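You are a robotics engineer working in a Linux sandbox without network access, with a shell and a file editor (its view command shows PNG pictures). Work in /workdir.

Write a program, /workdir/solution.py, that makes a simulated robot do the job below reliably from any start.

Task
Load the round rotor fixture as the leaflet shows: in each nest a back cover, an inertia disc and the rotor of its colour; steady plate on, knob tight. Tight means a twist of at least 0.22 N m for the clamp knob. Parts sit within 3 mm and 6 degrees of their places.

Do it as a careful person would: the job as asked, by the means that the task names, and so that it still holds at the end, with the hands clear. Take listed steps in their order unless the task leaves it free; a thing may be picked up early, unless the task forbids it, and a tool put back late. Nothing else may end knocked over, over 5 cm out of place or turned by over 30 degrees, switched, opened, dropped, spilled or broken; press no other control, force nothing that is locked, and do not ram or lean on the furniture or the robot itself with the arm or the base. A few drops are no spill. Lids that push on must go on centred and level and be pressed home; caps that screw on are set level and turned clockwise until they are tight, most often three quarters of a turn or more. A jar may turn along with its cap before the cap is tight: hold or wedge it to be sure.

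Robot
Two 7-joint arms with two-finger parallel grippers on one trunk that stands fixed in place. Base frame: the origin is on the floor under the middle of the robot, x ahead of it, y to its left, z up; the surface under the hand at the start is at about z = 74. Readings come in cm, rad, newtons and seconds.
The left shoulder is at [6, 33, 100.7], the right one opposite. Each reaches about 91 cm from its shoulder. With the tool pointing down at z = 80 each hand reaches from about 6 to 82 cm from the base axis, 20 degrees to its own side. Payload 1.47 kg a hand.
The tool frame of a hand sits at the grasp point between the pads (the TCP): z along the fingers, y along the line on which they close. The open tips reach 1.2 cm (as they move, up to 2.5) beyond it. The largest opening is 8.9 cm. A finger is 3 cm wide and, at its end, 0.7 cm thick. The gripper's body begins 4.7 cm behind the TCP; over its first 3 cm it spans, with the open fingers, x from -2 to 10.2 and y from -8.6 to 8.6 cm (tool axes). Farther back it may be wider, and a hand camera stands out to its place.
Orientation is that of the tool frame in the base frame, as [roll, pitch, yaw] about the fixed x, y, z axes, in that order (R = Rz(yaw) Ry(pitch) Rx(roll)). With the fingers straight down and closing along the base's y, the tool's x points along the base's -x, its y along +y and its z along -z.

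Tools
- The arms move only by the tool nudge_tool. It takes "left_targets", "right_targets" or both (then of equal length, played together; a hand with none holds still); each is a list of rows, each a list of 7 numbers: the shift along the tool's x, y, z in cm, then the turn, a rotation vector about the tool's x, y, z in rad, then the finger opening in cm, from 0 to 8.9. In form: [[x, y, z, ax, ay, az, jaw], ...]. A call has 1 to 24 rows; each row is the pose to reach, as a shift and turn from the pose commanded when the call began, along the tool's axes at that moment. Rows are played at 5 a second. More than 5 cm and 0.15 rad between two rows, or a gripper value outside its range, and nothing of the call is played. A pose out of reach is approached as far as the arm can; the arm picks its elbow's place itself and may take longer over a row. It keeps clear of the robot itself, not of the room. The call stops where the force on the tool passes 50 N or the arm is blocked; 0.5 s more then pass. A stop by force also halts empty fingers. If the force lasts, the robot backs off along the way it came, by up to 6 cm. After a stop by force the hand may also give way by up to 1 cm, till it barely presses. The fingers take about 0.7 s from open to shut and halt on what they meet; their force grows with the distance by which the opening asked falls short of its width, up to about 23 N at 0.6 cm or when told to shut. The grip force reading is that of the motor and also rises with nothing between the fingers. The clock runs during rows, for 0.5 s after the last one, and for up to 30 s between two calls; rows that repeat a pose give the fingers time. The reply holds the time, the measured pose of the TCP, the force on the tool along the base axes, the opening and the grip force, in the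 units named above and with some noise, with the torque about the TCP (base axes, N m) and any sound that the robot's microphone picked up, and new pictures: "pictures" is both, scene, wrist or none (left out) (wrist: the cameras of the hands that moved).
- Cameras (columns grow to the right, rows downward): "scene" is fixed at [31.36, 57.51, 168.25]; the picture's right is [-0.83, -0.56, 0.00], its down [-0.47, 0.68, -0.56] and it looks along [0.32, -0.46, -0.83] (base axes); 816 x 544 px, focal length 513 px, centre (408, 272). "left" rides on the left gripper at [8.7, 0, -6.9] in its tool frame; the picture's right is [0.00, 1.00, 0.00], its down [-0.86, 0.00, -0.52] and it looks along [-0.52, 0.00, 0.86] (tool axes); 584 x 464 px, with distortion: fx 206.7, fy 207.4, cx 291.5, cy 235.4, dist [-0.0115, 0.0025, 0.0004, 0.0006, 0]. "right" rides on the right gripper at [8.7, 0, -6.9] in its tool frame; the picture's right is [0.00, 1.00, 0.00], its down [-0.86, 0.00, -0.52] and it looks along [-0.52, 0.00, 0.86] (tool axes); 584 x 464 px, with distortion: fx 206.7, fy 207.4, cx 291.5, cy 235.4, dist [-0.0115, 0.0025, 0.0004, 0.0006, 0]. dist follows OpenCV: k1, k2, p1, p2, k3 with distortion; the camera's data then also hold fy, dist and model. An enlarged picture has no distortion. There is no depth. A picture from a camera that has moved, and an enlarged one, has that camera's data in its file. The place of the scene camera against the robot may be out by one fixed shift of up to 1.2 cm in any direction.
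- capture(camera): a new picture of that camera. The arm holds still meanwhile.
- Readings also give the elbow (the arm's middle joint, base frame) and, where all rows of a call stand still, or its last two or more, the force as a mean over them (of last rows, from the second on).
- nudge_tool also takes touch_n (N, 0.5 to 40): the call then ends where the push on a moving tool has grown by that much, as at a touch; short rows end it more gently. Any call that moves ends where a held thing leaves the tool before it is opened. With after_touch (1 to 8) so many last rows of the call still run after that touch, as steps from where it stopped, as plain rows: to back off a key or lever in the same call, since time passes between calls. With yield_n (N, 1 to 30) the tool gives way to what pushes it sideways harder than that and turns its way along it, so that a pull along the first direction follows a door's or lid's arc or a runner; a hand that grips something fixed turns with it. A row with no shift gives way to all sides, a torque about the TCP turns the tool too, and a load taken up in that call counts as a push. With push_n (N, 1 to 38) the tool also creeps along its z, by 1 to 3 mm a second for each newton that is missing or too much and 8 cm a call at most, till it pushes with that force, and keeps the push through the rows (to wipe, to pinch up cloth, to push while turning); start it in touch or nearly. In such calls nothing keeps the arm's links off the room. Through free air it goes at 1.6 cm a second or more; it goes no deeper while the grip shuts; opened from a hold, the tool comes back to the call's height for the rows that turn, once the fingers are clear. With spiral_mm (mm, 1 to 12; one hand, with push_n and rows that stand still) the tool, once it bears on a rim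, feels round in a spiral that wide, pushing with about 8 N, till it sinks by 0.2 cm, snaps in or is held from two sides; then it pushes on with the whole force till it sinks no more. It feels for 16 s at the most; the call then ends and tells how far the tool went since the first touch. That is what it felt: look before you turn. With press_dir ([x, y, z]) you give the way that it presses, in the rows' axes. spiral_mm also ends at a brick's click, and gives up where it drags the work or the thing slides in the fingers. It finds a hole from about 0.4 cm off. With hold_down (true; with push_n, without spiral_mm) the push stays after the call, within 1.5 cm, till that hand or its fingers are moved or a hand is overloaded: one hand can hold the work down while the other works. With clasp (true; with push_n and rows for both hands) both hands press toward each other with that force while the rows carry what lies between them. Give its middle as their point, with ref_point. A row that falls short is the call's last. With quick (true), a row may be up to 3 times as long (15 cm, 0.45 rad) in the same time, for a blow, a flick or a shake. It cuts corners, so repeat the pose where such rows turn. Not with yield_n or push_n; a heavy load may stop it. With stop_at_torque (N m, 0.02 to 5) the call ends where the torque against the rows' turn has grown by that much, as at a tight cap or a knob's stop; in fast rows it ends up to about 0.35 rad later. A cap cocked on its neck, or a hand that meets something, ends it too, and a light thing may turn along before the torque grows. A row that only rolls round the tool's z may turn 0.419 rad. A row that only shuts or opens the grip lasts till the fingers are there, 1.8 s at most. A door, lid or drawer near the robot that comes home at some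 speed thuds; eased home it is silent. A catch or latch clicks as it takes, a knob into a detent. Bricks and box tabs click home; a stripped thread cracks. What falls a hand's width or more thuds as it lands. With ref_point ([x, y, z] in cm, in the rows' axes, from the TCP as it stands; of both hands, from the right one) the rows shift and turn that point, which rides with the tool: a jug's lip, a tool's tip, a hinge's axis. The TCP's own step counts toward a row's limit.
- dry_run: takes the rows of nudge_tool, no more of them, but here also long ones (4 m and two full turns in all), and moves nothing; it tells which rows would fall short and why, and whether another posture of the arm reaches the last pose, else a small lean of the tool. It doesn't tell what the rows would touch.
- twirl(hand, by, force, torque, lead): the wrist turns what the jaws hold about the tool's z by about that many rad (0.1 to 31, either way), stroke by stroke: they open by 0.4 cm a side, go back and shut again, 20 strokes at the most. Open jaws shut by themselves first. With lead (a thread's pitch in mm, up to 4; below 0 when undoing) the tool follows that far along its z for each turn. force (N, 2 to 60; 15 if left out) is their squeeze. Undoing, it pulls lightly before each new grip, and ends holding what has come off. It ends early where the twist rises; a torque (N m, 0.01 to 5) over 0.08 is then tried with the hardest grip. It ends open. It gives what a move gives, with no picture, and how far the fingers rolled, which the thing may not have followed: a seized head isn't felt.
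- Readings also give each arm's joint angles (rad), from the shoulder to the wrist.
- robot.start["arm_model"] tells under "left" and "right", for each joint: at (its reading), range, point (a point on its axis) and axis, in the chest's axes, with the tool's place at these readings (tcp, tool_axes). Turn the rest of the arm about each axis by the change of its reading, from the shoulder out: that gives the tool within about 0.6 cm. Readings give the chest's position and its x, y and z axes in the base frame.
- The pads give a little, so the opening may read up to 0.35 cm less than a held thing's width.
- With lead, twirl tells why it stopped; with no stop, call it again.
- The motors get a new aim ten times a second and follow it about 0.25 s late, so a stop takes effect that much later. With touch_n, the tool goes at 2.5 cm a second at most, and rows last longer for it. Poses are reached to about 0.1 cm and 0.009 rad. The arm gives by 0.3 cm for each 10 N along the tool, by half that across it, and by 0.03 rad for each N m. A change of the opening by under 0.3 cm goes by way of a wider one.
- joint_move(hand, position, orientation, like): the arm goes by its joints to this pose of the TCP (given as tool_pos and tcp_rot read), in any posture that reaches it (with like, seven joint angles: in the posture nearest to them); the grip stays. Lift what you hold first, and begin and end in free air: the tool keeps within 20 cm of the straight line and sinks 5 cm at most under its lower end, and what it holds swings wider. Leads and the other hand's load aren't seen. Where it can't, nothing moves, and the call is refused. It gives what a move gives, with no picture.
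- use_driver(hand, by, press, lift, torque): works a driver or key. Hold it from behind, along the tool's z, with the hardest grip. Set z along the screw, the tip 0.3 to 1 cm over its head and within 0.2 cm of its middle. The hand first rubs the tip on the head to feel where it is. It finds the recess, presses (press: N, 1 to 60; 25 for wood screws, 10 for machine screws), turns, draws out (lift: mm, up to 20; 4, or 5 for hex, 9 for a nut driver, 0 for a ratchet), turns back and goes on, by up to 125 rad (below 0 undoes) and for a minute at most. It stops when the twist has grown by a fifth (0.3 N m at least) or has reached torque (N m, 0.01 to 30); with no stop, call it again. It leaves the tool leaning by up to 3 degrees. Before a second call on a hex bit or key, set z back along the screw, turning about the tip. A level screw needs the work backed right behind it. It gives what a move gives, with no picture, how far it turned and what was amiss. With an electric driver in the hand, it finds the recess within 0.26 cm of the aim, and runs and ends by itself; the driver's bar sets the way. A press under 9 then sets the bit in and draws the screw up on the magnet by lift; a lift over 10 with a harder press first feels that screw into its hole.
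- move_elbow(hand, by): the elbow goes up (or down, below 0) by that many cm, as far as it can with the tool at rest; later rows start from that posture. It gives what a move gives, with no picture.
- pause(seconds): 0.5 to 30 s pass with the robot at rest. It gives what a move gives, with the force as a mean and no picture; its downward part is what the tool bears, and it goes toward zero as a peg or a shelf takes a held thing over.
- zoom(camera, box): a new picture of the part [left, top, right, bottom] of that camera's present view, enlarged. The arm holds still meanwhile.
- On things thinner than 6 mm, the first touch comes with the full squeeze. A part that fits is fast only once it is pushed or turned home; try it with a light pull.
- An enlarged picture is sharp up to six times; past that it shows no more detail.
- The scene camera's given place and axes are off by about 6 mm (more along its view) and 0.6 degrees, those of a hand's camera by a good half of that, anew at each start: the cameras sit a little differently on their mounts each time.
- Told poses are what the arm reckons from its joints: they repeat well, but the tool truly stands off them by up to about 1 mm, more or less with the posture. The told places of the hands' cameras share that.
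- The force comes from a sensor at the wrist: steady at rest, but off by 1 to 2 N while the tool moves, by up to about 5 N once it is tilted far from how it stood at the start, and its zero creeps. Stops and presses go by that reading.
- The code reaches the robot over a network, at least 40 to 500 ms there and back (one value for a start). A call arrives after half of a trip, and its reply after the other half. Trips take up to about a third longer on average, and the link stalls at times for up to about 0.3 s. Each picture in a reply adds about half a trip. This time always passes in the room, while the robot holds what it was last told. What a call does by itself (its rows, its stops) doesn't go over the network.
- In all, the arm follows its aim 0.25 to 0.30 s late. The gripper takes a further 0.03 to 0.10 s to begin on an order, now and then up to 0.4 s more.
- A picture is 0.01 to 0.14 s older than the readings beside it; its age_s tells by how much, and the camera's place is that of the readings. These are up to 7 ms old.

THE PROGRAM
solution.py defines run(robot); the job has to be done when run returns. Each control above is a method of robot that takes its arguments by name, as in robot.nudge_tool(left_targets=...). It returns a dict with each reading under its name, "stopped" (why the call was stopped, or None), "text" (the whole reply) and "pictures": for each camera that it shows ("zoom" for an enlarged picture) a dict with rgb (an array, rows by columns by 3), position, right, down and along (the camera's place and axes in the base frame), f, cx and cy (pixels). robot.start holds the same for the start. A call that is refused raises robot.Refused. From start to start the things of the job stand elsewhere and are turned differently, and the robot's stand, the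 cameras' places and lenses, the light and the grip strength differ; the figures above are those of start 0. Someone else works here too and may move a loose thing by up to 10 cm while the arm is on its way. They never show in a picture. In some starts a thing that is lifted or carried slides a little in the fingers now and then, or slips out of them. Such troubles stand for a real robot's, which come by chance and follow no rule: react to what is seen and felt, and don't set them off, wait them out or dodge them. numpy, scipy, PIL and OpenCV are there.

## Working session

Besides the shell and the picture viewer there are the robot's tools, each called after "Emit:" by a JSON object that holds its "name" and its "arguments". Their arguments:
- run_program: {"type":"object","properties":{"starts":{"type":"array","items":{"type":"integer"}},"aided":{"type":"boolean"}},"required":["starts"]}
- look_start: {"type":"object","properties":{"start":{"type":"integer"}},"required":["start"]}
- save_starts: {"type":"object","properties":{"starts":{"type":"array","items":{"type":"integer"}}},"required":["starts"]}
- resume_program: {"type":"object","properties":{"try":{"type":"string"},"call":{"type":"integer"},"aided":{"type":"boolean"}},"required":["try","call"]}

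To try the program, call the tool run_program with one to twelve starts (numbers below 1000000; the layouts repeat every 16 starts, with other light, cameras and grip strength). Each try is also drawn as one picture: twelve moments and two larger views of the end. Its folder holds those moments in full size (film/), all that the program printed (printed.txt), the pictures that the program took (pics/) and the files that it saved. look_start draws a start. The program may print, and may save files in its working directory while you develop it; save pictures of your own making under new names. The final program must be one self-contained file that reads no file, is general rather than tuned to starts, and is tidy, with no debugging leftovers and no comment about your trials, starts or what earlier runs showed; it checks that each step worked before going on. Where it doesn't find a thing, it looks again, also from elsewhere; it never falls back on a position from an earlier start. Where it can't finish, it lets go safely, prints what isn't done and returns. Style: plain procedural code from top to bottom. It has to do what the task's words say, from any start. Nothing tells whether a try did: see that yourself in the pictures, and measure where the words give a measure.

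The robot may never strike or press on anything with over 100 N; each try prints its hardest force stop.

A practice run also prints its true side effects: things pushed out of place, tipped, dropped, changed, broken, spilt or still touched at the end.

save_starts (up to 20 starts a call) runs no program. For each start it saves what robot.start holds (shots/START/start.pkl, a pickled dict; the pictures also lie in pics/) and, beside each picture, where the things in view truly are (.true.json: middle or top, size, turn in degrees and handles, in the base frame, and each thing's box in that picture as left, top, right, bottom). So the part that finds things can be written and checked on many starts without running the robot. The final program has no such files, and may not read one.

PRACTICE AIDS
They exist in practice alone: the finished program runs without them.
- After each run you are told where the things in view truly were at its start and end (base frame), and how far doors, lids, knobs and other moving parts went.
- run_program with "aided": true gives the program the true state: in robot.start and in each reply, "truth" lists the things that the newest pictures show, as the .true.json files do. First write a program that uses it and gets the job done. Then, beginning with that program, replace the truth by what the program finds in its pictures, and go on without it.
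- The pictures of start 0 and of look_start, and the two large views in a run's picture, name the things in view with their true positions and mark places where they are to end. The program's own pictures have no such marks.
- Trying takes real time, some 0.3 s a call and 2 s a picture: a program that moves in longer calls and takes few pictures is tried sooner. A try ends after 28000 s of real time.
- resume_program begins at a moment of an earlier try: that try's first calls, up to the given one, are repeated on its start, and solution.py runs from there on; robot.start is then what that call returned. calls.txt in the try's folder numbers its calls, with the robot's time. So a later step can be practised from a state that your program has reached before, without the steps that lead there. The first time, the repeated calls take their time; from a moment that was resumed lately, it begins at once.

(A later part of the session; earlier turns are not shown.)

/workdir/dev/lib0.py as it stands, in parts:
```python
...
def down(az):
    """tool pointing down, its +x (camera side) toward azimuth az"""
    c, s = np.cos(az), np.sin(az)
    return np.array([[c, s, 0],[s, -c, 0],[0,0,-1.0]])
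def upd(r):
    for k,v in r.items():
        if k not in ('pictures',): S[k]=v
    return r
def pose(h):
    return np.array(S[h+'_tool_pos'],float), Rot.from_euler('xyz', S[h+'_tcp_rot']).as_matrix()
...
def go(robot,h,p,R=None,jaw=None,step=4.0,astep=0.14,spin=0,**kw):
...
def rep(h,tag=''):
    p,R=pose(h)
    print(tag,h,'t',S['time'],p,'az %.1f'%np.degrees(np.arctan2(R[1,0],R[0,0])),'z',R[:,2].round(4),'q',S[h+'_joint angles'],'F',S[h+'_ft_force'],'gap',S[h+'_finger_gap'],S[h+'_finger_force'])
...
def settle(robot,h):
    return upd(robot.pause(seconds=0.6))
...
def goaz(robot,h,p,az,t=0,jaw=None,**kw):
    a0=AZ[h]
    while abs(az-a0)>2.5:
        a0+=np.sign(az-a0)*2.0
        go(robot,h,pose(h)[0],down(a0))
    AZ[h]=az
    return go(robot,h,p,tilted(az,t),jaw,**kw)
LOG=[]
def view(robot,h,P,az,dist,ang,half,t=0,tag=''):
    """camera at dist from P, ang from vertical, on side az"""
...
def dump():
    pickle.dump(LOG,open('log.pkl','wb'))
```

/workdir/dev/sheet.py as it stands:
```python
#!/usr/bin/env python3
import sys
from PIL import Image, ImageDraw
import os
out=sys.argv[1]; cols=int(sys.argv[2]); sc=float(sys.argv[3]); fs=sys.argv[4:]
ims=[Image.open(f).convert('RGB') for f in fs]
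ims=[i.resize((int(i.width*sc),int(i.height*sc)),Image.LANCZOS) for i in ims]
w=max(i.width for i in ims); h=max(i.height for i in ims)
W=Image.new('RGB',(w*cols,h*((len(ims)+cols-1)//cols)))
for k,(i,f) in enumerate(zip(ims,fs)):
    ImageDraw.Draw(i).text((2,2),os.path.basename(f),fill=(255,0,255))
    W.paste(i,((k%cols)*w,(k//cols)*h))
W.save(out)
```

Emit:
{"name": "run_program", "arguments": {"starts": [0]}}

```text
start 0: the program ran to its end; ended at 162 s after 116 calls; force stops 0; side effects: none; picture: runs/004_start0/film.png
truly, at the start (base frame, cm): small back cover middle [66.7, 22.5, 74.9], turned -89.0 degrees; small inertia disc middle [73.4, -2.6, 74.7], turned -49.0 degrees; red banded short rotor middle [64.9, -34.3, 80.8], turned -92.0 degrees; small back cover middle [55.7, 33.1, 74.9], turned -116.0 degrees; small inertia disc middle [59.3, 18.4, 74.7], turned -73.0 degrees; yellow banded short rotor middle [65.3, -22.3, 80.8], turned -92.0 degrees; small back cover middle [60.7, 43.3, 74.9], turned -56.0 degrees; small inertia disc middle [33.9, 33.3, 74.7], turned 99.0 degrees; blue banded short rotor middle [65.1, -28.3, 80.8], turned -92.0 degrees; steady plate middle [50.9, -20.8, 75.1], turned 14.0 degrees; clamp knob middle [77.3, -27.2, 75.2], turned -112.0 degrees
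truly, at the end (base frame, cm): small back cover middle [66.7, 22.5, 74.9], turned -89.0 degrees; small inertia disc middle [73.4, -2.6, 74.7], turned -49.0 degrees; red banded short rotor middle [64.9, -34.3, 80.8], turned -92.0 degrees; small back cover middle [55.7, 33.1, 74.9], turned -116.0 degrees; small inertia disc middle [59.3, 18.4, 74.7], turned -73.0 degrees; yellow banded short rotor middle [65.3, -22.3, 80.8], turned -92.0 degrees; small back cover middle [60.7, 43.3, 74.9], turned -56.0 degrees; small inertia disc middle [33.9, 33.3, 74.7], turned 99.0 degrees; blue banded short rotor middle [65.1, -28.3, 80.8], turned -92.0 degrees; steady plate middle [50.9, -20.8, 75.1], turned 14.0 degrees; clamp knob middle [77.3, -27.2, 75.2], turned -112.0 degrees; short rotor holder middle [65.1, -28.3, 75.4], turned -92.0 degrees; rotor fixture leaflet middle [89.2, 7.1, 87.3], turned -94.0 degrees
 F [0.4, 0.0, -0.2] gap 8.88 0.1
fix right t 99.5 [57.   -3.1  99.53] az 89.8 z [-0.0036  0.     -1.    ] q [1.337, 0.771, -1.269, 1.375, 0.731, 1.511, -1.449] F [0.6, -0.5, -0.2] gap 8.88 0.0
fix right t 104.1 [50.95  3.01 99.44] az 0.0 z [ 0.004  -0.0056 -1.    ] q [1.597, 0.93, -1.531, 1.445, 0.927, 1.611, 0.15] F [0.2, -0.5, 0.0] gap 8.88 0.0
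fix right t 109.5 [60.01  8.23 99.45] az -119.9 z [-0.0042  0.0059 -1.    ] q [0.857, 1.157, -1.351, 0.398, 1.215, 1.871, 2.546] F [0.1, -0.5, 0.0] gap 8.88 0.1
plate right t 113.2 [ 50.86 -12.01  90.12] az -90.2 z [ 0.0056 -0.003  -1.    ] q [1.684, 1.023, -1.628, 1.969, 1.038, 1.408, 1.316] F [0.0, -0.2, 0.1] gap 8.88 0.1
plate right t 117.7 [ 42.27 -20.8   90.11] az 0.1 z [-0.002   0.0046 -1.    ] q [2.091, 0.726, -1.899, 2.405, 0.764, 1.15, -0.281] F [0.2, -0.4, 0.0] gap 8.88 0.1
plate right t 122.5 [ 50.82 -29.51  90.18] az 89.8 z [ 0.0036 -0.005  -1.    ] q [1.534, 0.117, -1.477, 2.224, 0.143, 0.909, -1.597] F [0.1, -0.5, 0.0] gap 8.88 0.1
plate right t 127.1 [ 59.56 -20.84  90.02] az -180.0 z [-0.002  -0.0016 -1.    ] q [0.672, 0.368, -0.508, 1.812, 0.206, 1.016, -3.058] F [0.0, -0.4, 0.0] gap 8.88 0.1
plate right t 130.1 [ 49.3  -20.76  82.91] az 180.0 z [-0.002  -0.0016 -1.    ] q [0.756, 0.168, -0.482, 2.293, 0.119, 0.703, -2.951] F [0.2, -0.2, -0.4] gap 8.88 0.1
plate right t 132.9 [ 59.59 -20.77  82.03] az 180.0 z [ 0.002   0.0016 -1.    ] q [0.525, 0.466, -0.332, 1.894, 0.204, 0.813, -3.054] F [0.4, -0.4, -0.1] gap 8.88 0.0
rotor right t 138.3 [ 52.9  -28.37  85.69] az 180.0 z [ 0.4943 -0.0058 -0.8693] q [0.36, 0.012, -0.354, 2.608, -0.637, 0.009, -2.498] F [0.2, -0.4, 0.1] gap 8.88 0.0
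rotor right t 142.2 [ 55.74 -28.39  95.42] az -179.6 z [ 3.e-03  6.e-04 -1.e+00] q [0.161, 0.108, -0.072, 1.95, 0.009, 1.08, -3.061] F [0.2, -0.4, -0.3] gap 8.88 0.1
rotor right t 146.1 [ 73.81 -28.23  96.36] az 179.8 z [ 0.003  -0.0016 -1.    ] q [0.061, 0.853, 0.023, 0.799, -0.019, 1.487, -3.061] F [0.5, -0.2, -0.3] gap 8.88 0.1
rotor right t 151.5 [ 65.11 -23.09  98.28] az 89.9 z [ 0.0016  0.002  -1.    ] q [0.302, 0.447, -0.182, 1.41, 0.082, 1.292, -1.452] F [0.1, -0.3, 0.3] gap 8.88 0.0
knob right t 157.7 [ 74.57 -27.77  97.45] az -179.8 z [-0.002   0.0016 -1.    ] q [0.065, 1.1, 0.066, 0.321, -0.058, 1.723, -3.058] F [0.2, -0.4, -0.1] gap 8.88 0.0
knob right t 161.2 [ 75.25 -26.82  95.65] az 150.0 z [ 6.1e-03  6.0e-04 -1.0e+00] q [0.084, 1.038, 0.017, 0.487, -0.014, 1.609, -2.525] F [0.5, -0.2, 0.1] gap 8.88 0.0
```

```bash
cd /workdir/runs/004_start0 && ls; grep -v '^fix right\|^plate' printed.txt | cut -c1-170 | head -32; fs=$(ls pics/*zoom.png); python3 ../../dev/sheet.py /tmp/a.png 5 0.7 $(echo "$fs" | head -20); python3 ../../dev/sheet.py /tmp/b.png 4 0.8 $(echo "$fs" | tail -12)
```

```text
calls.txt
film
film.png
log.pkl
pics
printed.txt
solution.py
fix left t 5.9 [63.11  2.95 99.43] az 179.9 z [-0.     -0.0016 -1.    ] q [0.822, 0.723, -0.611, 1.037, 0.393, 1.485, -2.84] F [-0.3, -0.1, -0.2] gap 8.88 0.0
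fix left t 10.4 [58.94 -0.29 97.32] az 121.5 z [ 0.002   0.0036 -1.    ] q [-0.133, 1.304, 1.824, 1.178, -1.412, 1.902, -3.056] F [-0.1, 0.2, -0.1] gap 8.88 0.0
fix left t 12.7 [58.89 -0.32 97.25] az 121.0 z [ 0.0026  0.0027 -1.    ] q [-0.122, 1.339, 1.873, 1.18, -1.464, 1.936, -3.06] F [0.0, -0.4, -0.3] gap 8.88 0.1
fix left t 15.8 [58.92 -0.2  97.3 ] az 121.0 z [ 0.0031  0.0019 -1.    ] q [-0.099, 1.407, 1.976, 1.18, -1.571, 2.007, -3.058] F [-0.3, 0.1, -0.1] gap 8.88 0.0
fix left t 23.1 [55.08  6.34 97.15] az -60.2 z [-2.4e-03  9.0e-04 -1.0e+00] q [-0.393, 1.429, 1.99, 1.541, -1.428, 1.991, 0.159] F [-0.1, -0.1, 0.1] gap 8.88 0.0
fix left t 26.9 [60.1   8.27 99.52] az -119.5 z [-0.0076  0.002  -1.    ] q [-0.316, 1.37, 1.988, 1.293, -1.471, 2.026, -1.042] F [-0.2, 0.1, 0.2] gap 8.88 0.1
fix left t 30.0 [ 50.32  -8.31 100.67] az -120.2 z [ 0.0031 -0.0018 -1.    ] q [0.042, 1.319, 1.955, 1.213, -1.456, 2.009, -0.77] F [-0.1, 0.0, 0.0] gap 8.88 0.1
fix left t 39.1 [51.05 13.39 99.07] az 119.8 z [ 2.4e-03 -9.0e-04 -1.0e+00] q [-0.892, 0.763, 1.695, 1.855, -0.764, 1.447, 3.056] F [0.0, -0.4, 0.1] gap 8.88 0.1
fix left t 42.0 [48.68  9.25 99.1 ] az 143.9 z [-9.0e-04 -1.3e-03 -1.0e+00] q [-0.279, 0.068, 0.808, 1.915, -0.051, 1.18, 3.06] F [-0.1, 0.2, -0.1] gap 8.88 0.0
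fix left t 47.4 [36.46  3.84 95.6 ] az 174.9 z [ 0.2212 -0.009  -0.9752] q [2.391, 1.229, -1.97, 2.3, 1.061, 1.398, 3.06] F [0.3, 0.2, 0.5] gap 8.88 0.2
cover left t 53.2 [64.53 33.14 82.22] az 179.8 z [ 0.003   0.0056 -1.    ] q [0.845, 0.941, -1.133, 1.665, 0.92, 1.157, 2.604] F [-0.2, 0.2, -0.3] gap 8.88 0.0
cover left t 56.1 [54.06 33.1  82.85] az 179.8 z [ 0.e+00  6.e-04 -1.e+00] q [1.197, 0.757, -1.328, 2.115, 0.895, 1.028, 2.52] F [-0.1, -0.2, -0.5] gap 8.88 0.1
cover left t 60.6 [55.79 24.38 82.14] az 90.3 z [-0.0016  0.002  -1.    ] q [1.133, 0.588, -1.045, 2.046, 0.663, 0.892, 1.29] F [-0.2, -0.1, -0.1] gap 8.88 0.1
cover left t 63.3 [55.69 34.71 82.77] az 90.1 z [ 6.e-04  0.e+00 -1.e+00] q [0.969, 0.562, -1.082, 2.077, 0.649, 0.89, 1.087] F [-0.1, -0.2, -0.1] gap 8.88 0.0
cover left t 67.8 [57.25 33.14 82.87] az -0.3 z [-0.     -0.0066 -1.    ] q [0.698, 0.435, -0.75, 2.033, 0.412, 0.824, -0.297] F [0.0, 0.3, 0.2] gap 8.88 0.1
disc left t 72.8 [25.28 33.19 82.03] az 0.4 z [ 0.002   0.0016 -1.    ] q [0.426, -0.986, -0.656, 3.136, -0.656, 0.99, 0.429] F [-0.1, -0.2, 0.1] gap 8.88 0.0
disc left t 75.8 [35.5  33.31 82.86] az -0.2 z [ 0.e+00  4.e-04 -1.e+00] q [0.742, -0.482, -0.831, 2.813, -0.532, 0.74, 0.377] F [-0.4, 0.0, -0.4] gap 8.88 0.0
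disc left t 80.3 [33.85 24.58 82.12] az 90.0 z [-6.e-04 -0.e+00 -1.e+00] q [0.595, -0.356, -0.339, 2.854, -0.197, 0.634, 2.007] F [-0.3, -0.5, 0.0] gap 8.88 0.0
disc left t 83.0 [33.89 34.92 82.82] az 90.0 z [-6.e-04 -0.e+00 -1.e+00] q [0.398, -0.461, -0.532, 2.876, -0.358, 0.703, 1.763] F [-0.5, -0.2, 0.3] gap 8.88 0.0
disc left t 87.6 [32.3  33.3  82.85] az 179.9 z [ 0.002   0.0016 -1.    ] q [-0.117, -0.49, 0.127, 2.939, 0.093, 0.689, 3.063] F [0.0, -0.2, 0.2] gap 8.88 0.0
rotor right t 138.3 [ 52.9  -28.37  85.69] az 180.0 z [ 0.4943 -0.0058 -0.8693] q [0.36, 0.012, -0.354, 2.608, -0.637, 0.009, -2.498] F [0.2, -0.4, 0.1] gap 8.88 0.0
rotor right t 142.2 [ 55.74 -28.39  95.42] az -179.6 z [ 3.e-03  6.e-04 -1.e+00] q [0.161, 0.108, -0.072, 1.95, 0.009, 1.08, -3.061] F [0.2, -0.4, -0.3] gap 8.88 0.1
rotor right t 146.1 [ 73.81 -28.23  96.36] az 179.8 z [ 0.003  -0.0016 -1.    ] q [0.061, 0.853, 0.023, 0.799, -0.019, 1.487, -3.061] F [0.5, -0.2, -0.3] gap 8.88 0.1
rotor right t 151.5 [ 65.11 -23.09  98.28] az 89.9 z [ 0.0016  0.002  -1.    ] q [0.302, 0.447, -0.182, 1.41, 0.082, 1.292, -1.452] F [0.1, -0.3, 0.3] gap 8.88 0.0
knob right t 157.7 [ 74.57 -27.77  97.45] az -179.8 z [-0.002   0.0016 -1.    ] q [0.065, 1.1, 0.066, 0.321, -0.058, 1.723, -3.058] F [0.2, -0.4, -0.1] gap 8.88 0.0
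knob right t 161.2 [ 75.25 -26.82  95.65] az 150.0 z [ 6.1e-03  6.0e-04 -1.0e+00] q [0.084, 1.038, 0.017, 0.487, -0.014, 1.609, -2.525] F [0.5, -0.2, 0.1] gap 8.88 0.0
```

View /tmp/a.png

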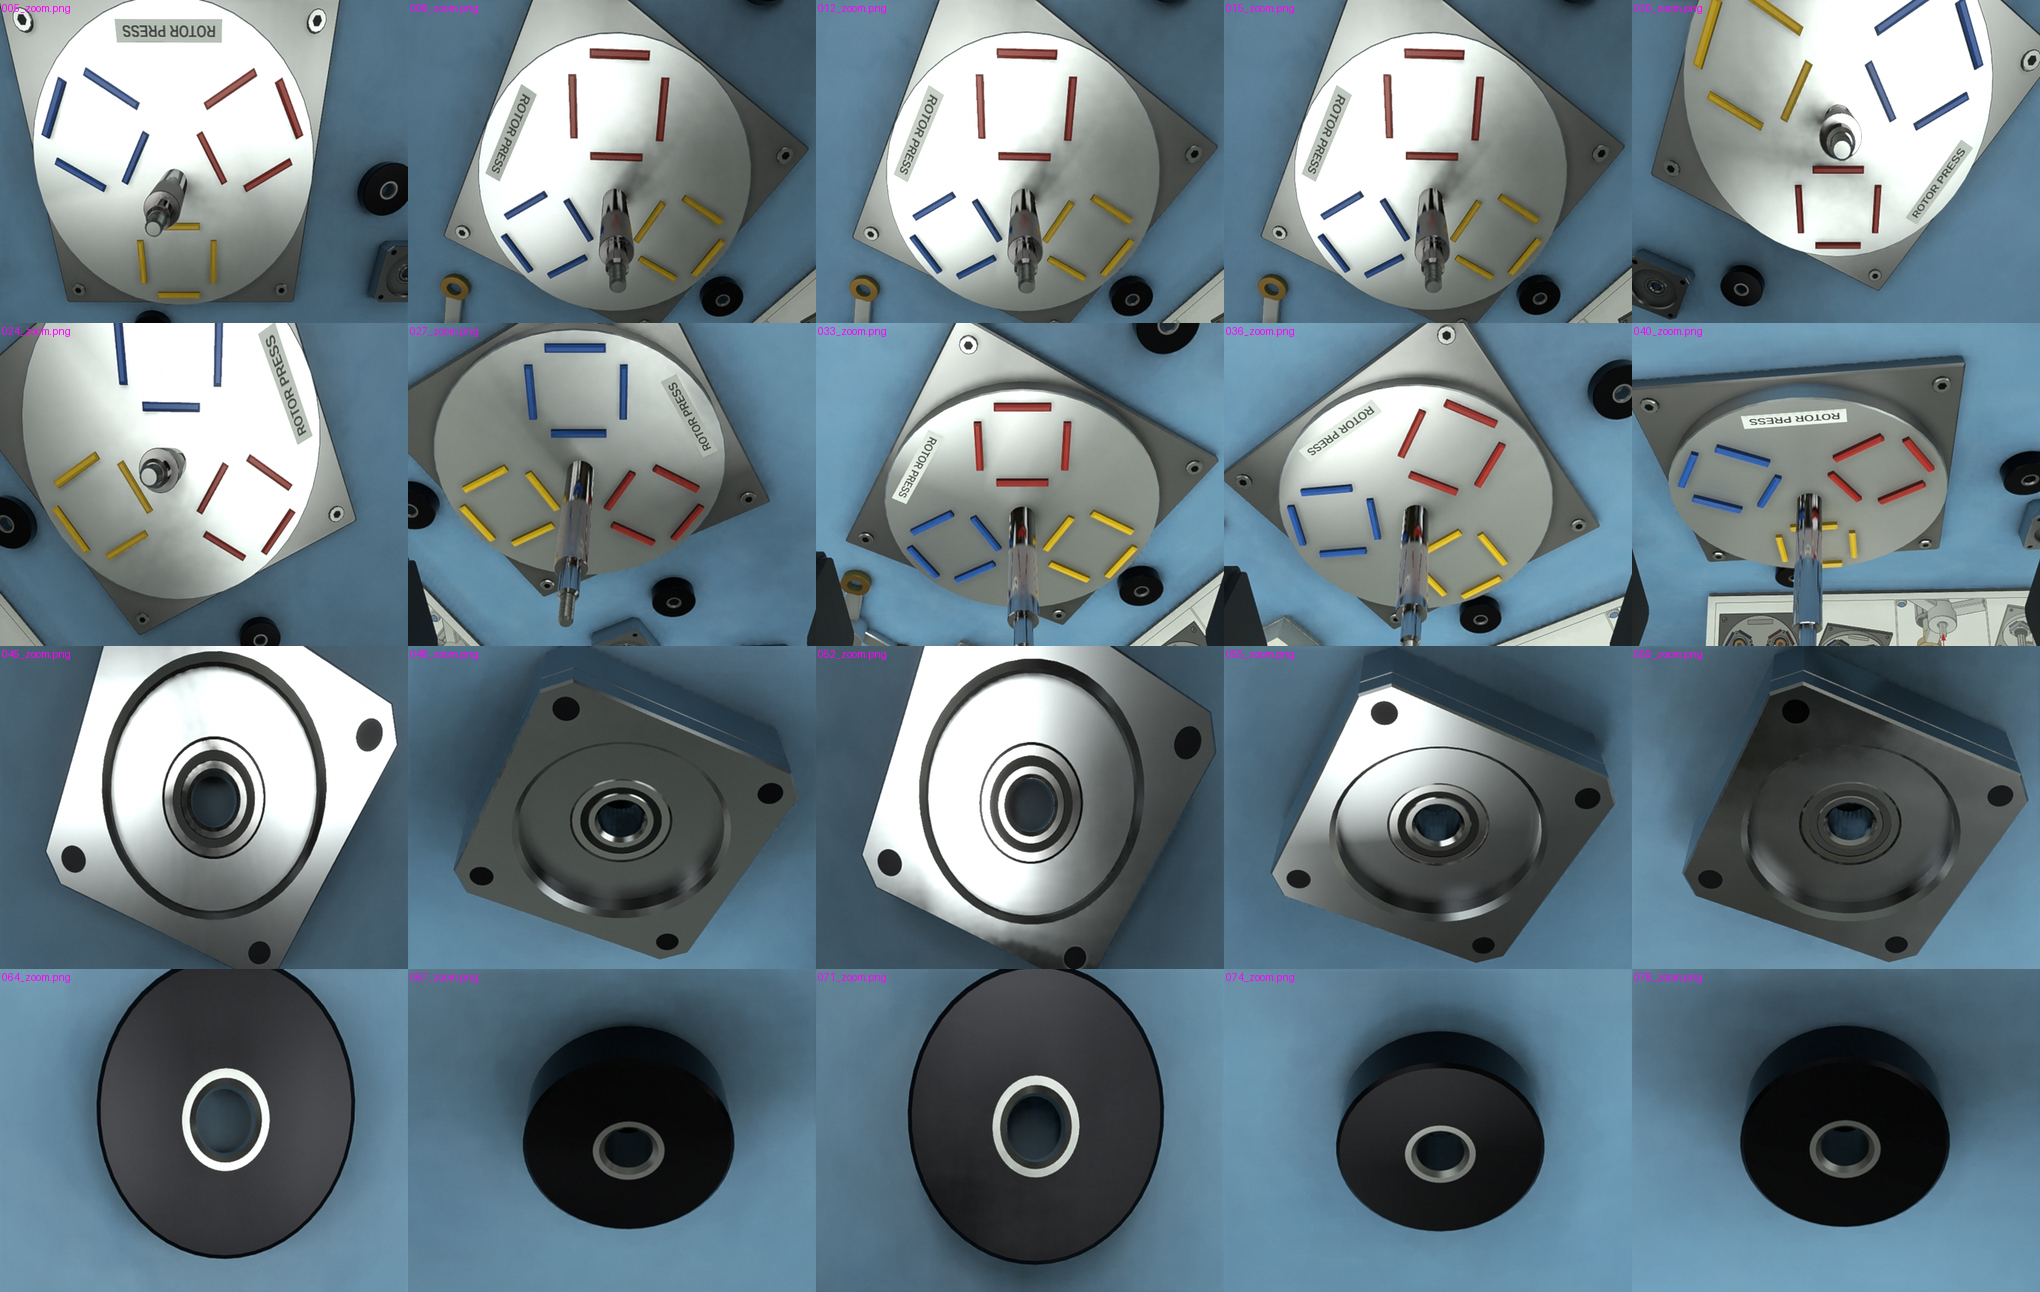

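View /tmp/b.png

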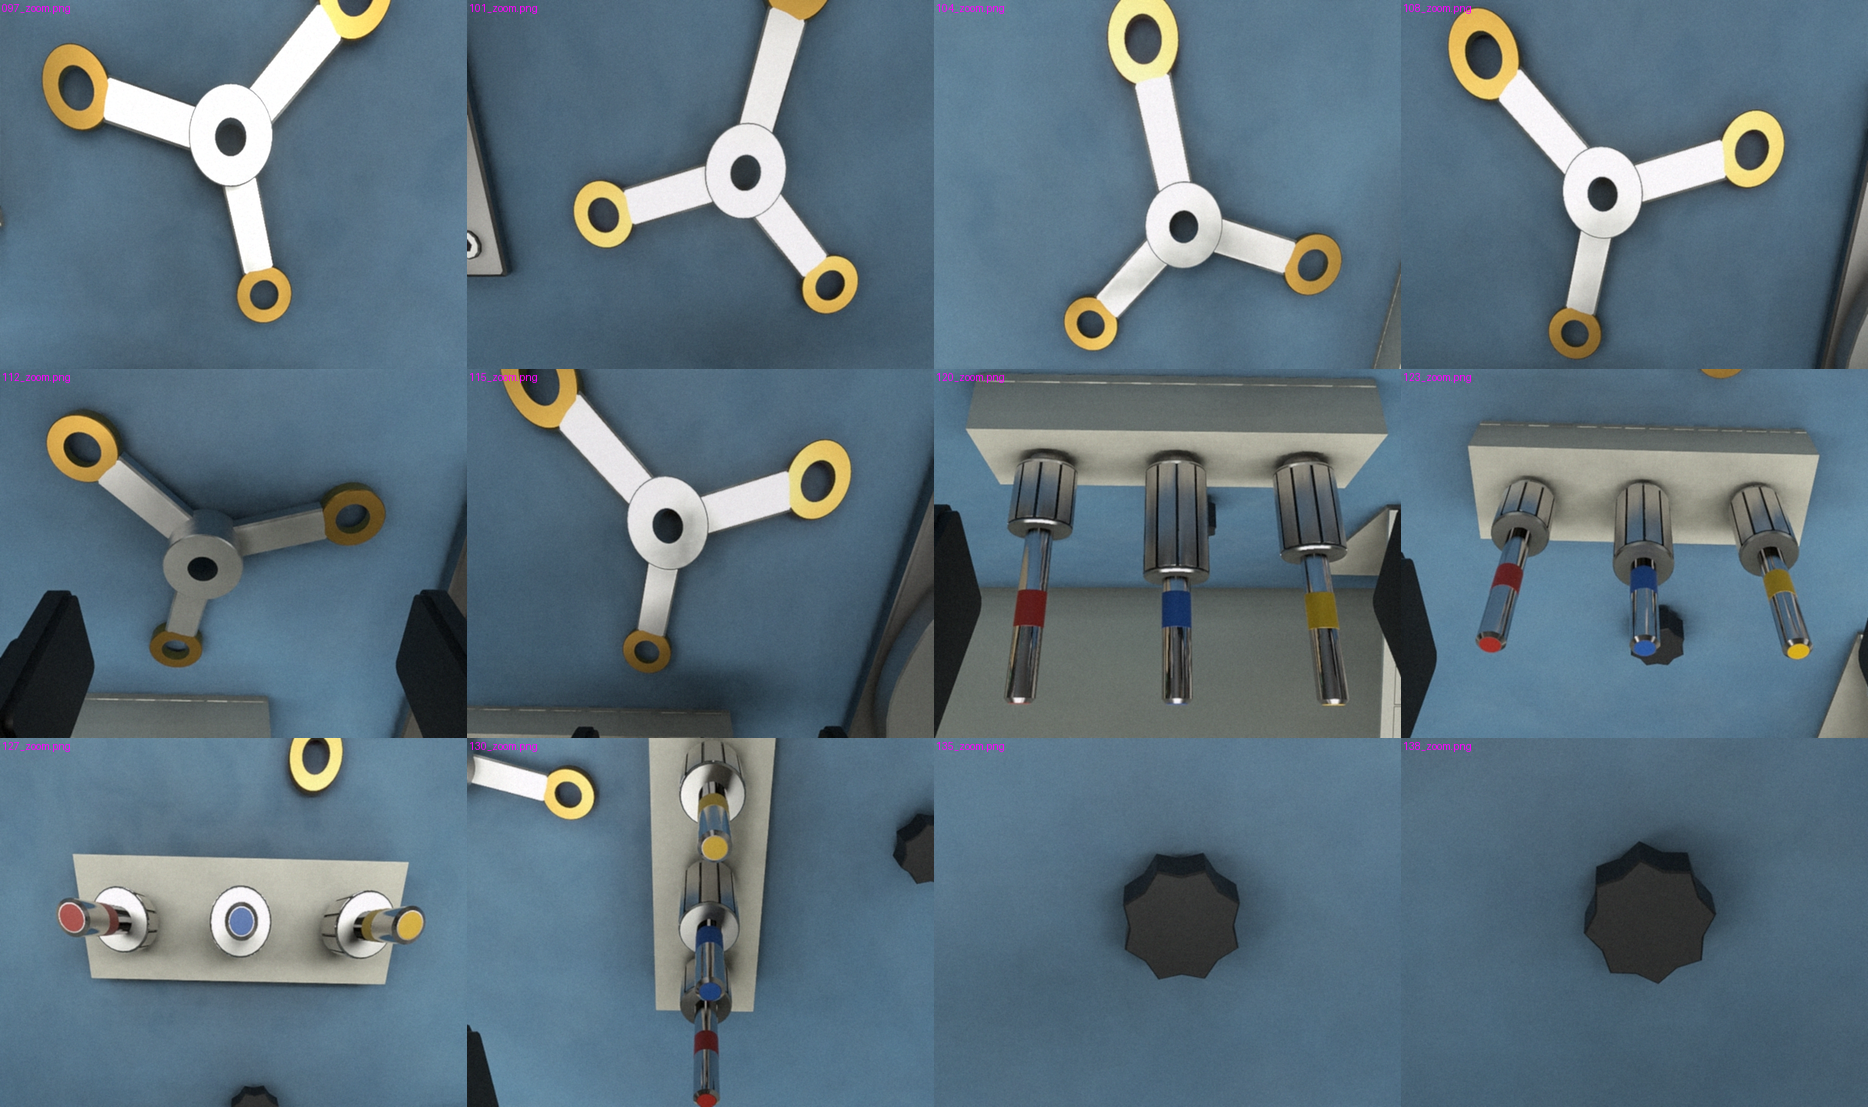

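```bash
cd /workdir && cat > dev/meas0.py <<'EOF'
import pickle, numpy as np, cv2
from scipy.spatial.transform import Rotation as Rot
from scipy.optimize import least_squares
L=pickle.load(open('runs/004_start0/log.pkl','rb'))
def cam(e,c):
    pic=e['pic']; A=np.array([pic['right'],pic['down'],pic['along']]).T
    U,_,V=np.linalg.svd(A); A=U@V
    return pic['position']+A@c[:3], A@Rot.from_rotvec(c[3:]).as_matrix()
def proj(e,c,P):
    C,A=cam(e,c); d=(np.atleast_2d(P)-C)@A; p=e['pic']
    return np.c_[p['cx']+p['f']*d[:,0]/d[:,2],p['cy']+p['f']*d[:,1]/d[:,2]]
def back(e,c,uv,z):
    C,A=cam(e,c); p=e['pic']; uv=np.atleast_2d(uv)
    d=np.c_[(uv[:,0]-p['cx'])/p['f'],(uv[:,1]-p['cy'])/p['f'],np.ones(len(uv))]@A.T
    return C+d*((z-C[2])/d[:,2])[:,None]
def ribs(e):
    hsv=cv2.cvtColor(e['pic']['rgb'],cv2.COLOR_RGB2HSV).astype(int)
    H,Sa,V=hsv[...,0],hsv[...,1],hsv[...,2]
    out=[]
    for k,m in enumerate([(H>15)&(H<35)&(Sa>110),((H<8)|(H>170))&(Sa>90),(H>106)&(H<120)&(Sa>130)]):
        n,lab,st,ce=cv2.connectedComponentsWithStats((m&(V>40)).astype(np.uint8))
        for i in range(1,n):
            if st[i,4]<100 or st[i,0]<2 or st[i,1]<2 or st[i,0]+st[i,2]>hsv.shape[1]-2 or st[i,1]+st[i,3]>hsv.shape[0]-2: continue
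            yy,xx=np.nonzero(lab==i)
            P=back(e,np.zeros(6),np.c_[xx,yy],76.7)[:,:2]
            (cx,cy),(w,h),a=cv2.minAreaRect(P.astype(np.float32))
            if max(w,h)>3.5 and min(w,h)<1.2: out.append((k,np.array([cx,cy]),max(w,h),min(w,h),proj(e,np.zeros(6),[cx,cy,76.7])[0]))
    return out
if __name__=='__main__':
    obs=[]
    for i,e in enumerate(L):
        if e['tag']=='fix':
            rr=ribs(e)
            print(i,e['h'],len(rr),np.median([r[2] for r in rr]).round(2),np.min([r[3] for r in rr]).round(2))
            for r in rr: obs.append((i,r[0],r[1],r[4]))
    def model(x):
        cx,cy,z,a,Rn,w=x[:6]
        P=[]
        for k in range(3):
            b=a+k*2*np.pi/3
            for j in range(4):
                P.append([cx+Rn*np.cos(b)+w*np.cos(b+j*np.pi/2),cy+Rn*np.sin(b)+w*np.sin(b+j*np.pi/2),z])
        return np.array(P)
    x0=np.r_[58,3.5,76.7,0,7,3.3,np.zeros(12)]
    M=model(x0)
    idx=[4*k+np.argmin(np.linalg.norm(M[4*k:4*k+4,:2]-p,axis=1)) for i,k,p,uv in obs]
    def res(x):
        M=model(x); r=[]
        for (i,k,p,uv),j in zip(obs,idx):
            c=x[6:12] if L[i]['h']=='left' else x[12:18]
            r+=list((back(L[i],c,uv,x[2])[0]-M[j])[:2])
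        return np.r_[r,x[6:9]*.05,x[12:15]*.05]
    s=least_squares(res,x0,loss='soft_l1',f_scale=0.03)
    print(s.x.round(4)); r=res(s.x)[:-6].reshape(-1,2)
    for i in sorted(set(o[0] for o in obs)):
        m=np.array([o[0]==i for o in obs]); print(i,np.median(r[m],0).round(3),r[m].std(0).round(3))
    np.save('/tmp/cal0.npy',s.x)
EOF
python3 dev/meas0.py
```

```text
0 left 10 4.0 0.44
1 left 12 4.03 0.37
2 left 12 4.02 0.34
3 left 12 4.03 0.35
4 left 7 4.02 0.47
5 left 8 4.03 0.47
6 left 12 4.18 0.46
7 left 12 4.17 0.54
8 left 11 4.15 0.54
9 left 10 4.39 0.53
20 right 10 3.89 0.39
21 right 11 3.87 0.32
22 right 7 3.87 0.12
23 right 9 3.9 0.41
[ 5.80438e+01  1.71580e+00  7.03045e+01 -8.54000e-02  5.61300e+00
  2.64250e+00 -4.52800e-01 -8.43520e+00  9.96890e+00 -1.33700e-01
  1.99000e-02  5.10000e-03 -3.88600e-01 -5.22380e+00  1.09675e+01
  2.50000e-02  5.20000e-03  6.80000e-03]
0 [ 0.939 -0.201] [0.419 1.505]
1 [ 0.181 -0.186] [0.913 1.695]
2 [0.134 1.184] [1.139 1.715]
3 [ 0.211 -0.153] [0.91  1.699]
4 [0.003 2.108] [1.404 1.645]
5 [-0.003  0.228] [0.424 1.393]
6 [-0.33  -1.157] [0.597 1.848]
7 [-0.347  1.707] [1.095 2.059]
8 [-0.669  0.266] [0.92  1.882]
9 [-0.01   0.934] [1.15 1.93]
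20 [-0.003 -0.162] [0.539 1.488]
21 [-0.045 -0.238] [0.507 1.436]
22 [ 0.642 -0.379] [1.154 1.599]
23 [-0.079  0.14 ] [0.827 1.558]
```

```bash
cd /workdir && python3 - <<'EOF'
import sys; sys.path.insert(0,'dev')
from meas0 import *
for i in (1,6,20):
    print([(r[0],r[1].round(2).tolist()) for r in ribs(L[i])])
EOF
```

```text
[(0, [65.3, 3.76]), (0, [62.02, 0.53]), (0, [68.52, 0.5]), (0, [65.27, -2.73]), (1, [53.59, 9.24]), (1, [52.36, 4.78]), (1, [58.01, 8.01]), (1, [56.81, 3.58]), (2, [52.18, -3.63]), (2, [56.78, -2.48]), (2, [53.51, -8.1]), (2, [57.94, -6.93])]
[(0, [65.28, -2.6]), (0, [62.02, 0.65]), (0, [68.53, 0.63]), (0, [65.29, 3.88]), (1, [52.33, 4.86]), (1, [56.78, 3.66]), (1, [53.53, 9.3]), (1, [57.97, 8.08]), (2, [53.52, -7.98]), (2, [57.94, -6.79]), (2, [52.31, -3.53]), (2, [56.79, -2.38])]
[(0, [64.86, 4.01]), (0, [64.9, -2.3]), (0, [68.03, 0.86]), (1, [52.26, 4.9]), (1, [53.4, 9.2]), (1, [56.6, 3.75]), (1, [57.71, 8.08]), (2, [53.53, -7.57]), (2, [56.63, -2.13]), (2, [57.79, -6.44])]
```

```bash
cd /workdir && sed -i 's/x0=np.r_\[58,3.5,76.7,0,7,3.3/x0=np.r_[58.5,0.6,76.7,0,6.7,3.2/; s/r+=list((back(L\[i\],c,uv,x\[2\])\[0\]-M\[j\])\[:2\])/r+=list((proj(L[i],c,M[j])[0]-uv)\/L[i]["pic"]["f"]*30)/' dev/meas0.py && python3 dev/meas0.py | tail -18
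```

```text
[ 5.84190e+01  5.09300e-01  7.65873e+01 -1.00000e-03  6.61380e+00
  3.18640e+00 -2.98900e-01 -4.30900e-01  6.40300e-01 -7.40000e-03
  6.90000e-03 -1.00000e-03 -1.97300e-01 -3.06000e-02 -2.22700e-01
 -7.70000e-03 -5.60000e-03  7.20000e-03]
0 [0.023 0.019] [0.025 0.024]
1 [ 0.007 -0.03 ] [0.036 0.036]
2 [ 0.005 -0.04 ] [0.03 0.04]
3 [-0.025 -0.012] [0.034 0.03 ]
4 [-0.044  0.069] [0.056 0.048]
5 [0.003 0.057] [0.005 0.009]
6 [ 0.016 -0.022] [0.019 0.016]
7 [0.018 0.015] [0.007 0.013]
8 [0.001 0.007] [0.052 0.049]
9 [-0.056  0.005] [0.02 0.01]
20 [-0.027 -0.008] [0.034 0.028]
21 [0.011 0.072] [0.016 0.033]
22 [0.101 0.006] [0.048 0.07 ]
23 [-0.026 -0.042] [0.022 0.012]
```

```bash
cd /workdir && cat > dev/ortho.py <<'EOF'
import pickle, numpy as np, cv2, sys
def project(pic,P):
    d=(P-pic['position'])@np.array([pic['right'],pic['down'],pic['along']]).T
    x,y=d[...,0]/d[...,2],d[...,1]/d[...,2]
    if 'dist' in pic:
        k1,k2,p1,p2,k3=pic['dist']; r2=x*x+y*y; g=1+k1*r2+k2*r2*r2
        x,y=x*g+2*p1*x*y+p2*(r2+2*x*x),y*g+p1*(r2+2*y*y)+2*p2*x*y
    return np.stack([pic['cx']+pic['f']*x,pic['cy']+pic.get('fy',pic['f'])*y],-1)
def ortho(pic,z,x0,x1,y0,y1,res):
    X,Y=np.meshgrid(np.arange(x1,x0,-res),np.arange(y1,y0,-res),indexing='ij')
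    uv=project(pic,np.stack([X,Y,X*0+z],-1)).astype(np.float32)
    return cv2.remap(pic['rgb'],uv[...,0],uv[...,1],cv2.INTER_LINEAR)
if __name__=='__main__':
    ims=[]
    for s in range(16):
        st=pickle.load(open(f'shots/{s}/start.pkl','rb'))
        pic=st['pictures']['left']
        im=ortho(pic,76.6,25,95,-25,30,0.2)
        hsv=cv2.cvtColor(im,cv2.COLOR_RGB2HSV).astype(int)
        for x in range(30,95,10): cv2.line(im,(0,int((95-x)*5)),(275,int((95-x)*5)),(255,0,255),1); cv2.putText(im,str(x),(0,int((95-x)*5)),0,0.4,(255,0,0))
        for y in range(-20,30,10): cv2.line(im,(int((30-y)*5),0),(int((30-y)*5),350),(255,0,255) if y else (0,255,0),1)
        ims.append(im)
    W=np.vstack([np.hstack(ims[:8]),np.hstack(ims[8:])])
    cv2.imwrite('/tmp/a.png',W[...,::-1])
EOF
python3 dev/ortho.py
```

```text
(no output)
```

View /tmp/a.png

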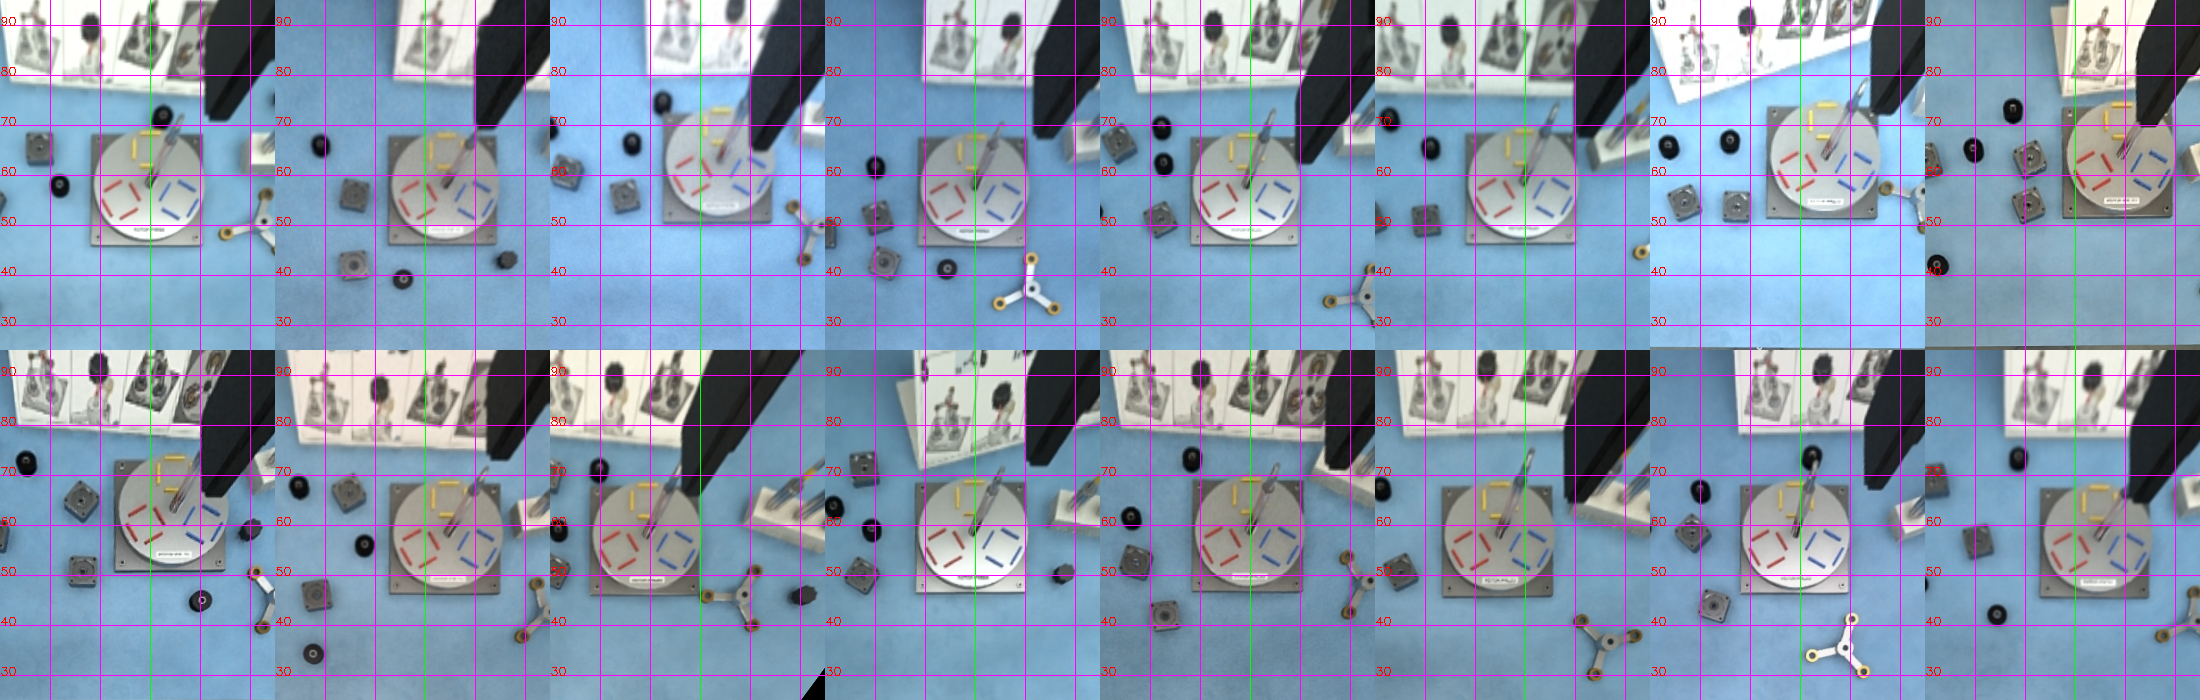

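```bash
cd /workdir && cat dev/lib0.py - > solution.py <<'EOF'
def run(robot):
    upd(robot.start)
    D=np.radians
    # left hand posed in free air, right camera looks at it level from -y
    goaz(robot,'left',[45,14,100],D(180))
    goaz(robot,'right',[45,-30,112],D(-90))
    for jaw,az in ((5.7,180),(5.7,270),(1.0,270),(8.9,270),(8.9,450)):
        goaz(robot,'left',[45,14,100],D(az),jaw=jaw); settle(robot,'left'); rep('left')
        view(robot,'right',[45,14,112],D(-90),42,D(88),22,D(45),'hand')
        LOG[-1]['other']=pose('left')
    goaz(robot,'right',[45,-40,112],D(0))
    goaz(robot,'left',[42,20,82],D(360))
    for jaw in (8.9,7.2,5.7,4.2,3.2,1.0):
        go(robot,'left',[42,20,77.5],down(0),jaw=jaw); settle(robot,'left')
        r=go(robot,'left',[42,20,74.5],down(0),step=0.15,touch_n=3); rep('left','touch')
        settle(robot,'left'); rep('left','rest')
        if jaw==8.9: print(r['text'], [k for k in r])
        go(robot,'left',[42,20,78],down(0))
    # post from the side
    goaz(robot,'left',[42,20,100],D(360))
    goaz(robot,'left',[42,20,100],D(180))
    for az in (180,):
        view(robot,'left',[58.4,0.5,88],D(az),18,D(85),5,D(40),'post')
        view(robot,'left',[58.4,0.5,80],D(az),26,D(75),12,D(35),'post')
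    goaz(robot,'left',[40,33,100],D(180))
    view(robot,'left',[55.7,33.1,75],D(180),18,D(72),5,D(22),'cover')
    goaz(robot,'left',[40,33,100],D(180))
    goaz(robot,'right',[35,-25,100],D(180))
    view(robot,'right',[50.9,-20.8,75],D(180),18,D(72),8,D(22),'plate')
    goaz(robot,'right',[35,-25,100],D(180))
    dump()
EOF
```

```text
(no output)
```

Emit:
{"name": "run_program", "arguments": {"starts": [0]}}

```text
start 0: the program ran to its end; ended at 136 s after 87 calls; force stops 0; side effects: none; picture: runs/005_start0/film.png
truly, at the start (base frame, cm): small back cover middle [66.7, 22.5, 74.9], turned -89.0 degrees; small inertia disc middle [73.4, -2.6, 74.7], turned -49.0 degrees; red banded short rotor middle [64.9, -34.3, 80.8], turned -92.0 degrees; small back cover middle [55.7, 33.1, 74.9], turned -116.0 degrees; small inertia disc middle [59.3, 18.4, 74.7], turned -73.0 degrees; yellow banded short rotor middle [65.3, -22.3, 80.8], turned -92.0 degrees; small back cover middle [60.7, 43.3, 74.9], turned -56.0 degrees; small inertia disc middle [33.9, 33.3, 74.7], turned 99.0 degrees; blue banded short rotor middle [65.1, -28.3, 80.8], turned -92.0 degrees; steady plate middle [50.9, -20.8, 75.1], turned 14.0 degrees; clamp knob middle [77.3, -27.2, 75.2], turned -112.0 degrees
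truly, at the end (base frame, cm): small back cover middle [66.7, 22.5, 74.9], turned -89.0 degrees; small inertia disc middle [73.4, -2.6, 74.7], turned -49.0 degrees; red banded short rotor middle [64.9, -34.3, 80.8], turned -92.0 degrees; small back cover middle [57.3, 26.2, 74.9], turned -123.0 degrees; small inertia disc middle [59.3, 18.4, 74.7], turned -73.0 degrees; yellow banded short rotor middle [65.3, -22.3, 80.8], turned -92.0 degrees; small back cover middle [60.7, 43.3, 74.9], turned -56.0 degrees; small inertia disc middle [33.9, 33.3, 74.7], turned 99.0 degrees; blue banded short rotor middle [65.1, -28.3, 80.8], turned -92.0 degrees; steady plate middle [50.9, -20.8, 75.1], turned 14.0 degrees; clamp knob middle [77.3, -27.2, 75.2], turned -112.0 degrees; short rotor holder middle [65.1, -28.3, 75.4], turned -92.0 degrees
mmanded pose now lies on the row's line, as far along as the tool got
STOP stopped in row 2 (left hand): the force on the tool changed by as much as was asked; the commanded pose now lies on the row's line, as far along as the tool got
touch left t 82.6 [42.06 19.91 76.43] az 0.2 z [-0.      0.0016 -1.    ] q [0.792, 0.157, -0.422, 2.564, 0.148, 0.438, 0.244] F [-0.5, -0.1, 0.4] gap 4.16 0.0
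rest left t 83.8 [42.07 19.92 76.43] az 0.2 z [-0.      0.0016 -1.    ] q [0.792, 0.157, -0.422, 2.564, 0.148, 0.438, 0.244] F [-0.3, -0.2, 0.2] gap 4.16 0.0
STOP stopped in row 9 (left hand): the force on the tool changed by as much as was asked; the commanded pose now lies on the row's line, as far along as the tool got
STOP stopped in row 2 (left hand): the force on the tool changed by as much as was asked; the commanded pose now lies on the row's line, as far along as the tool got
touch left t 90.8 [41.99 20.03 76.52] az -0.1 z [-3.e-03  4.e-04 -1.e+00] q [0.787, 0.154, -0.421, 2.564, 0.148, 0.443, 0.236] F [-0.4, -0.2, 0.3] gap 3.16 0.0
rest left t 92.0 [42.01 20.02 76.52] az -0.1 z [-3.e-03  4.e-04 -1.e+00] q [0.787, 0.154, -0.421, 2.564, 0.148, 0.443, 0.236] F [-0.2, -0.2, 0.2] gap 3.16 0.0
STOP stopped in row 9 (left hand): the force on the tool changed by as much as was asked; the commanded pose now lies on the row's line, as far along as the tool got
STOP stopped in row 2 (left hand): the force on the tool changed by as much as was asked; the commanded pose now lies on the row's line, as far along as the tool got
touch left t 99.1 [41.95 19.96 76.55] az -0.1 z [-0.     -0.0016 -1.    ] q [0.784, 0.15, -0.417, 2.567, 0.145, 0.44, 0.239] F [-0.2, 0.0, 0.4] gap 0.97 0.0
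rest left t 100.3 [41.96 19.96 76.55] az 0.0 z [ 0.     -0.0016 -1.    ] q [0.784, 0.15, -0.415, 2.567, 0.147, 0.44, 0.239] F [-0.3, -0.1, 0.2] gap 0.97 0.0
post left t 112.5 [51.7   0.6  89.81] az -179.7 z [ 0.6427  0.002  -0.7661] q [1.438, 0.227, -0.791, 2.236, -0.97, 0.33, -1.564] F [-0.8, 0.6, 1.3] gap 0.97 0.0
post left t 115.2 [44.43  0.45 86.08] az 180.0 z [ 0.5778  0.0013 -0.8162] q [1.508, 0.147, -0.744, 2.377, -1.03, 0.384, -1.429] F [-0.3, 0.5, 1.3] gap 0.97 0.0
cover left t 121.2 [49.17 33.37 77.38] az 179.9 z [ 0.37   0.006 -0.929] q [1.749, -0.611, -1.934, 2.515, -1.625, 0.438, -1.965] F [-0.7, 0.1, 0.7] gap 0.97 0.1
plate right t 133.1 [ 44.45 -20.78  77.46] az 179.9 z [ 0.3709  0.001  -0.9287] q [0.866, 0.164, -0.702, 2.656, -1.162, -0.04, -1.78] F [0.5, -0.6, -0.1] gap 8.88 0.0
```

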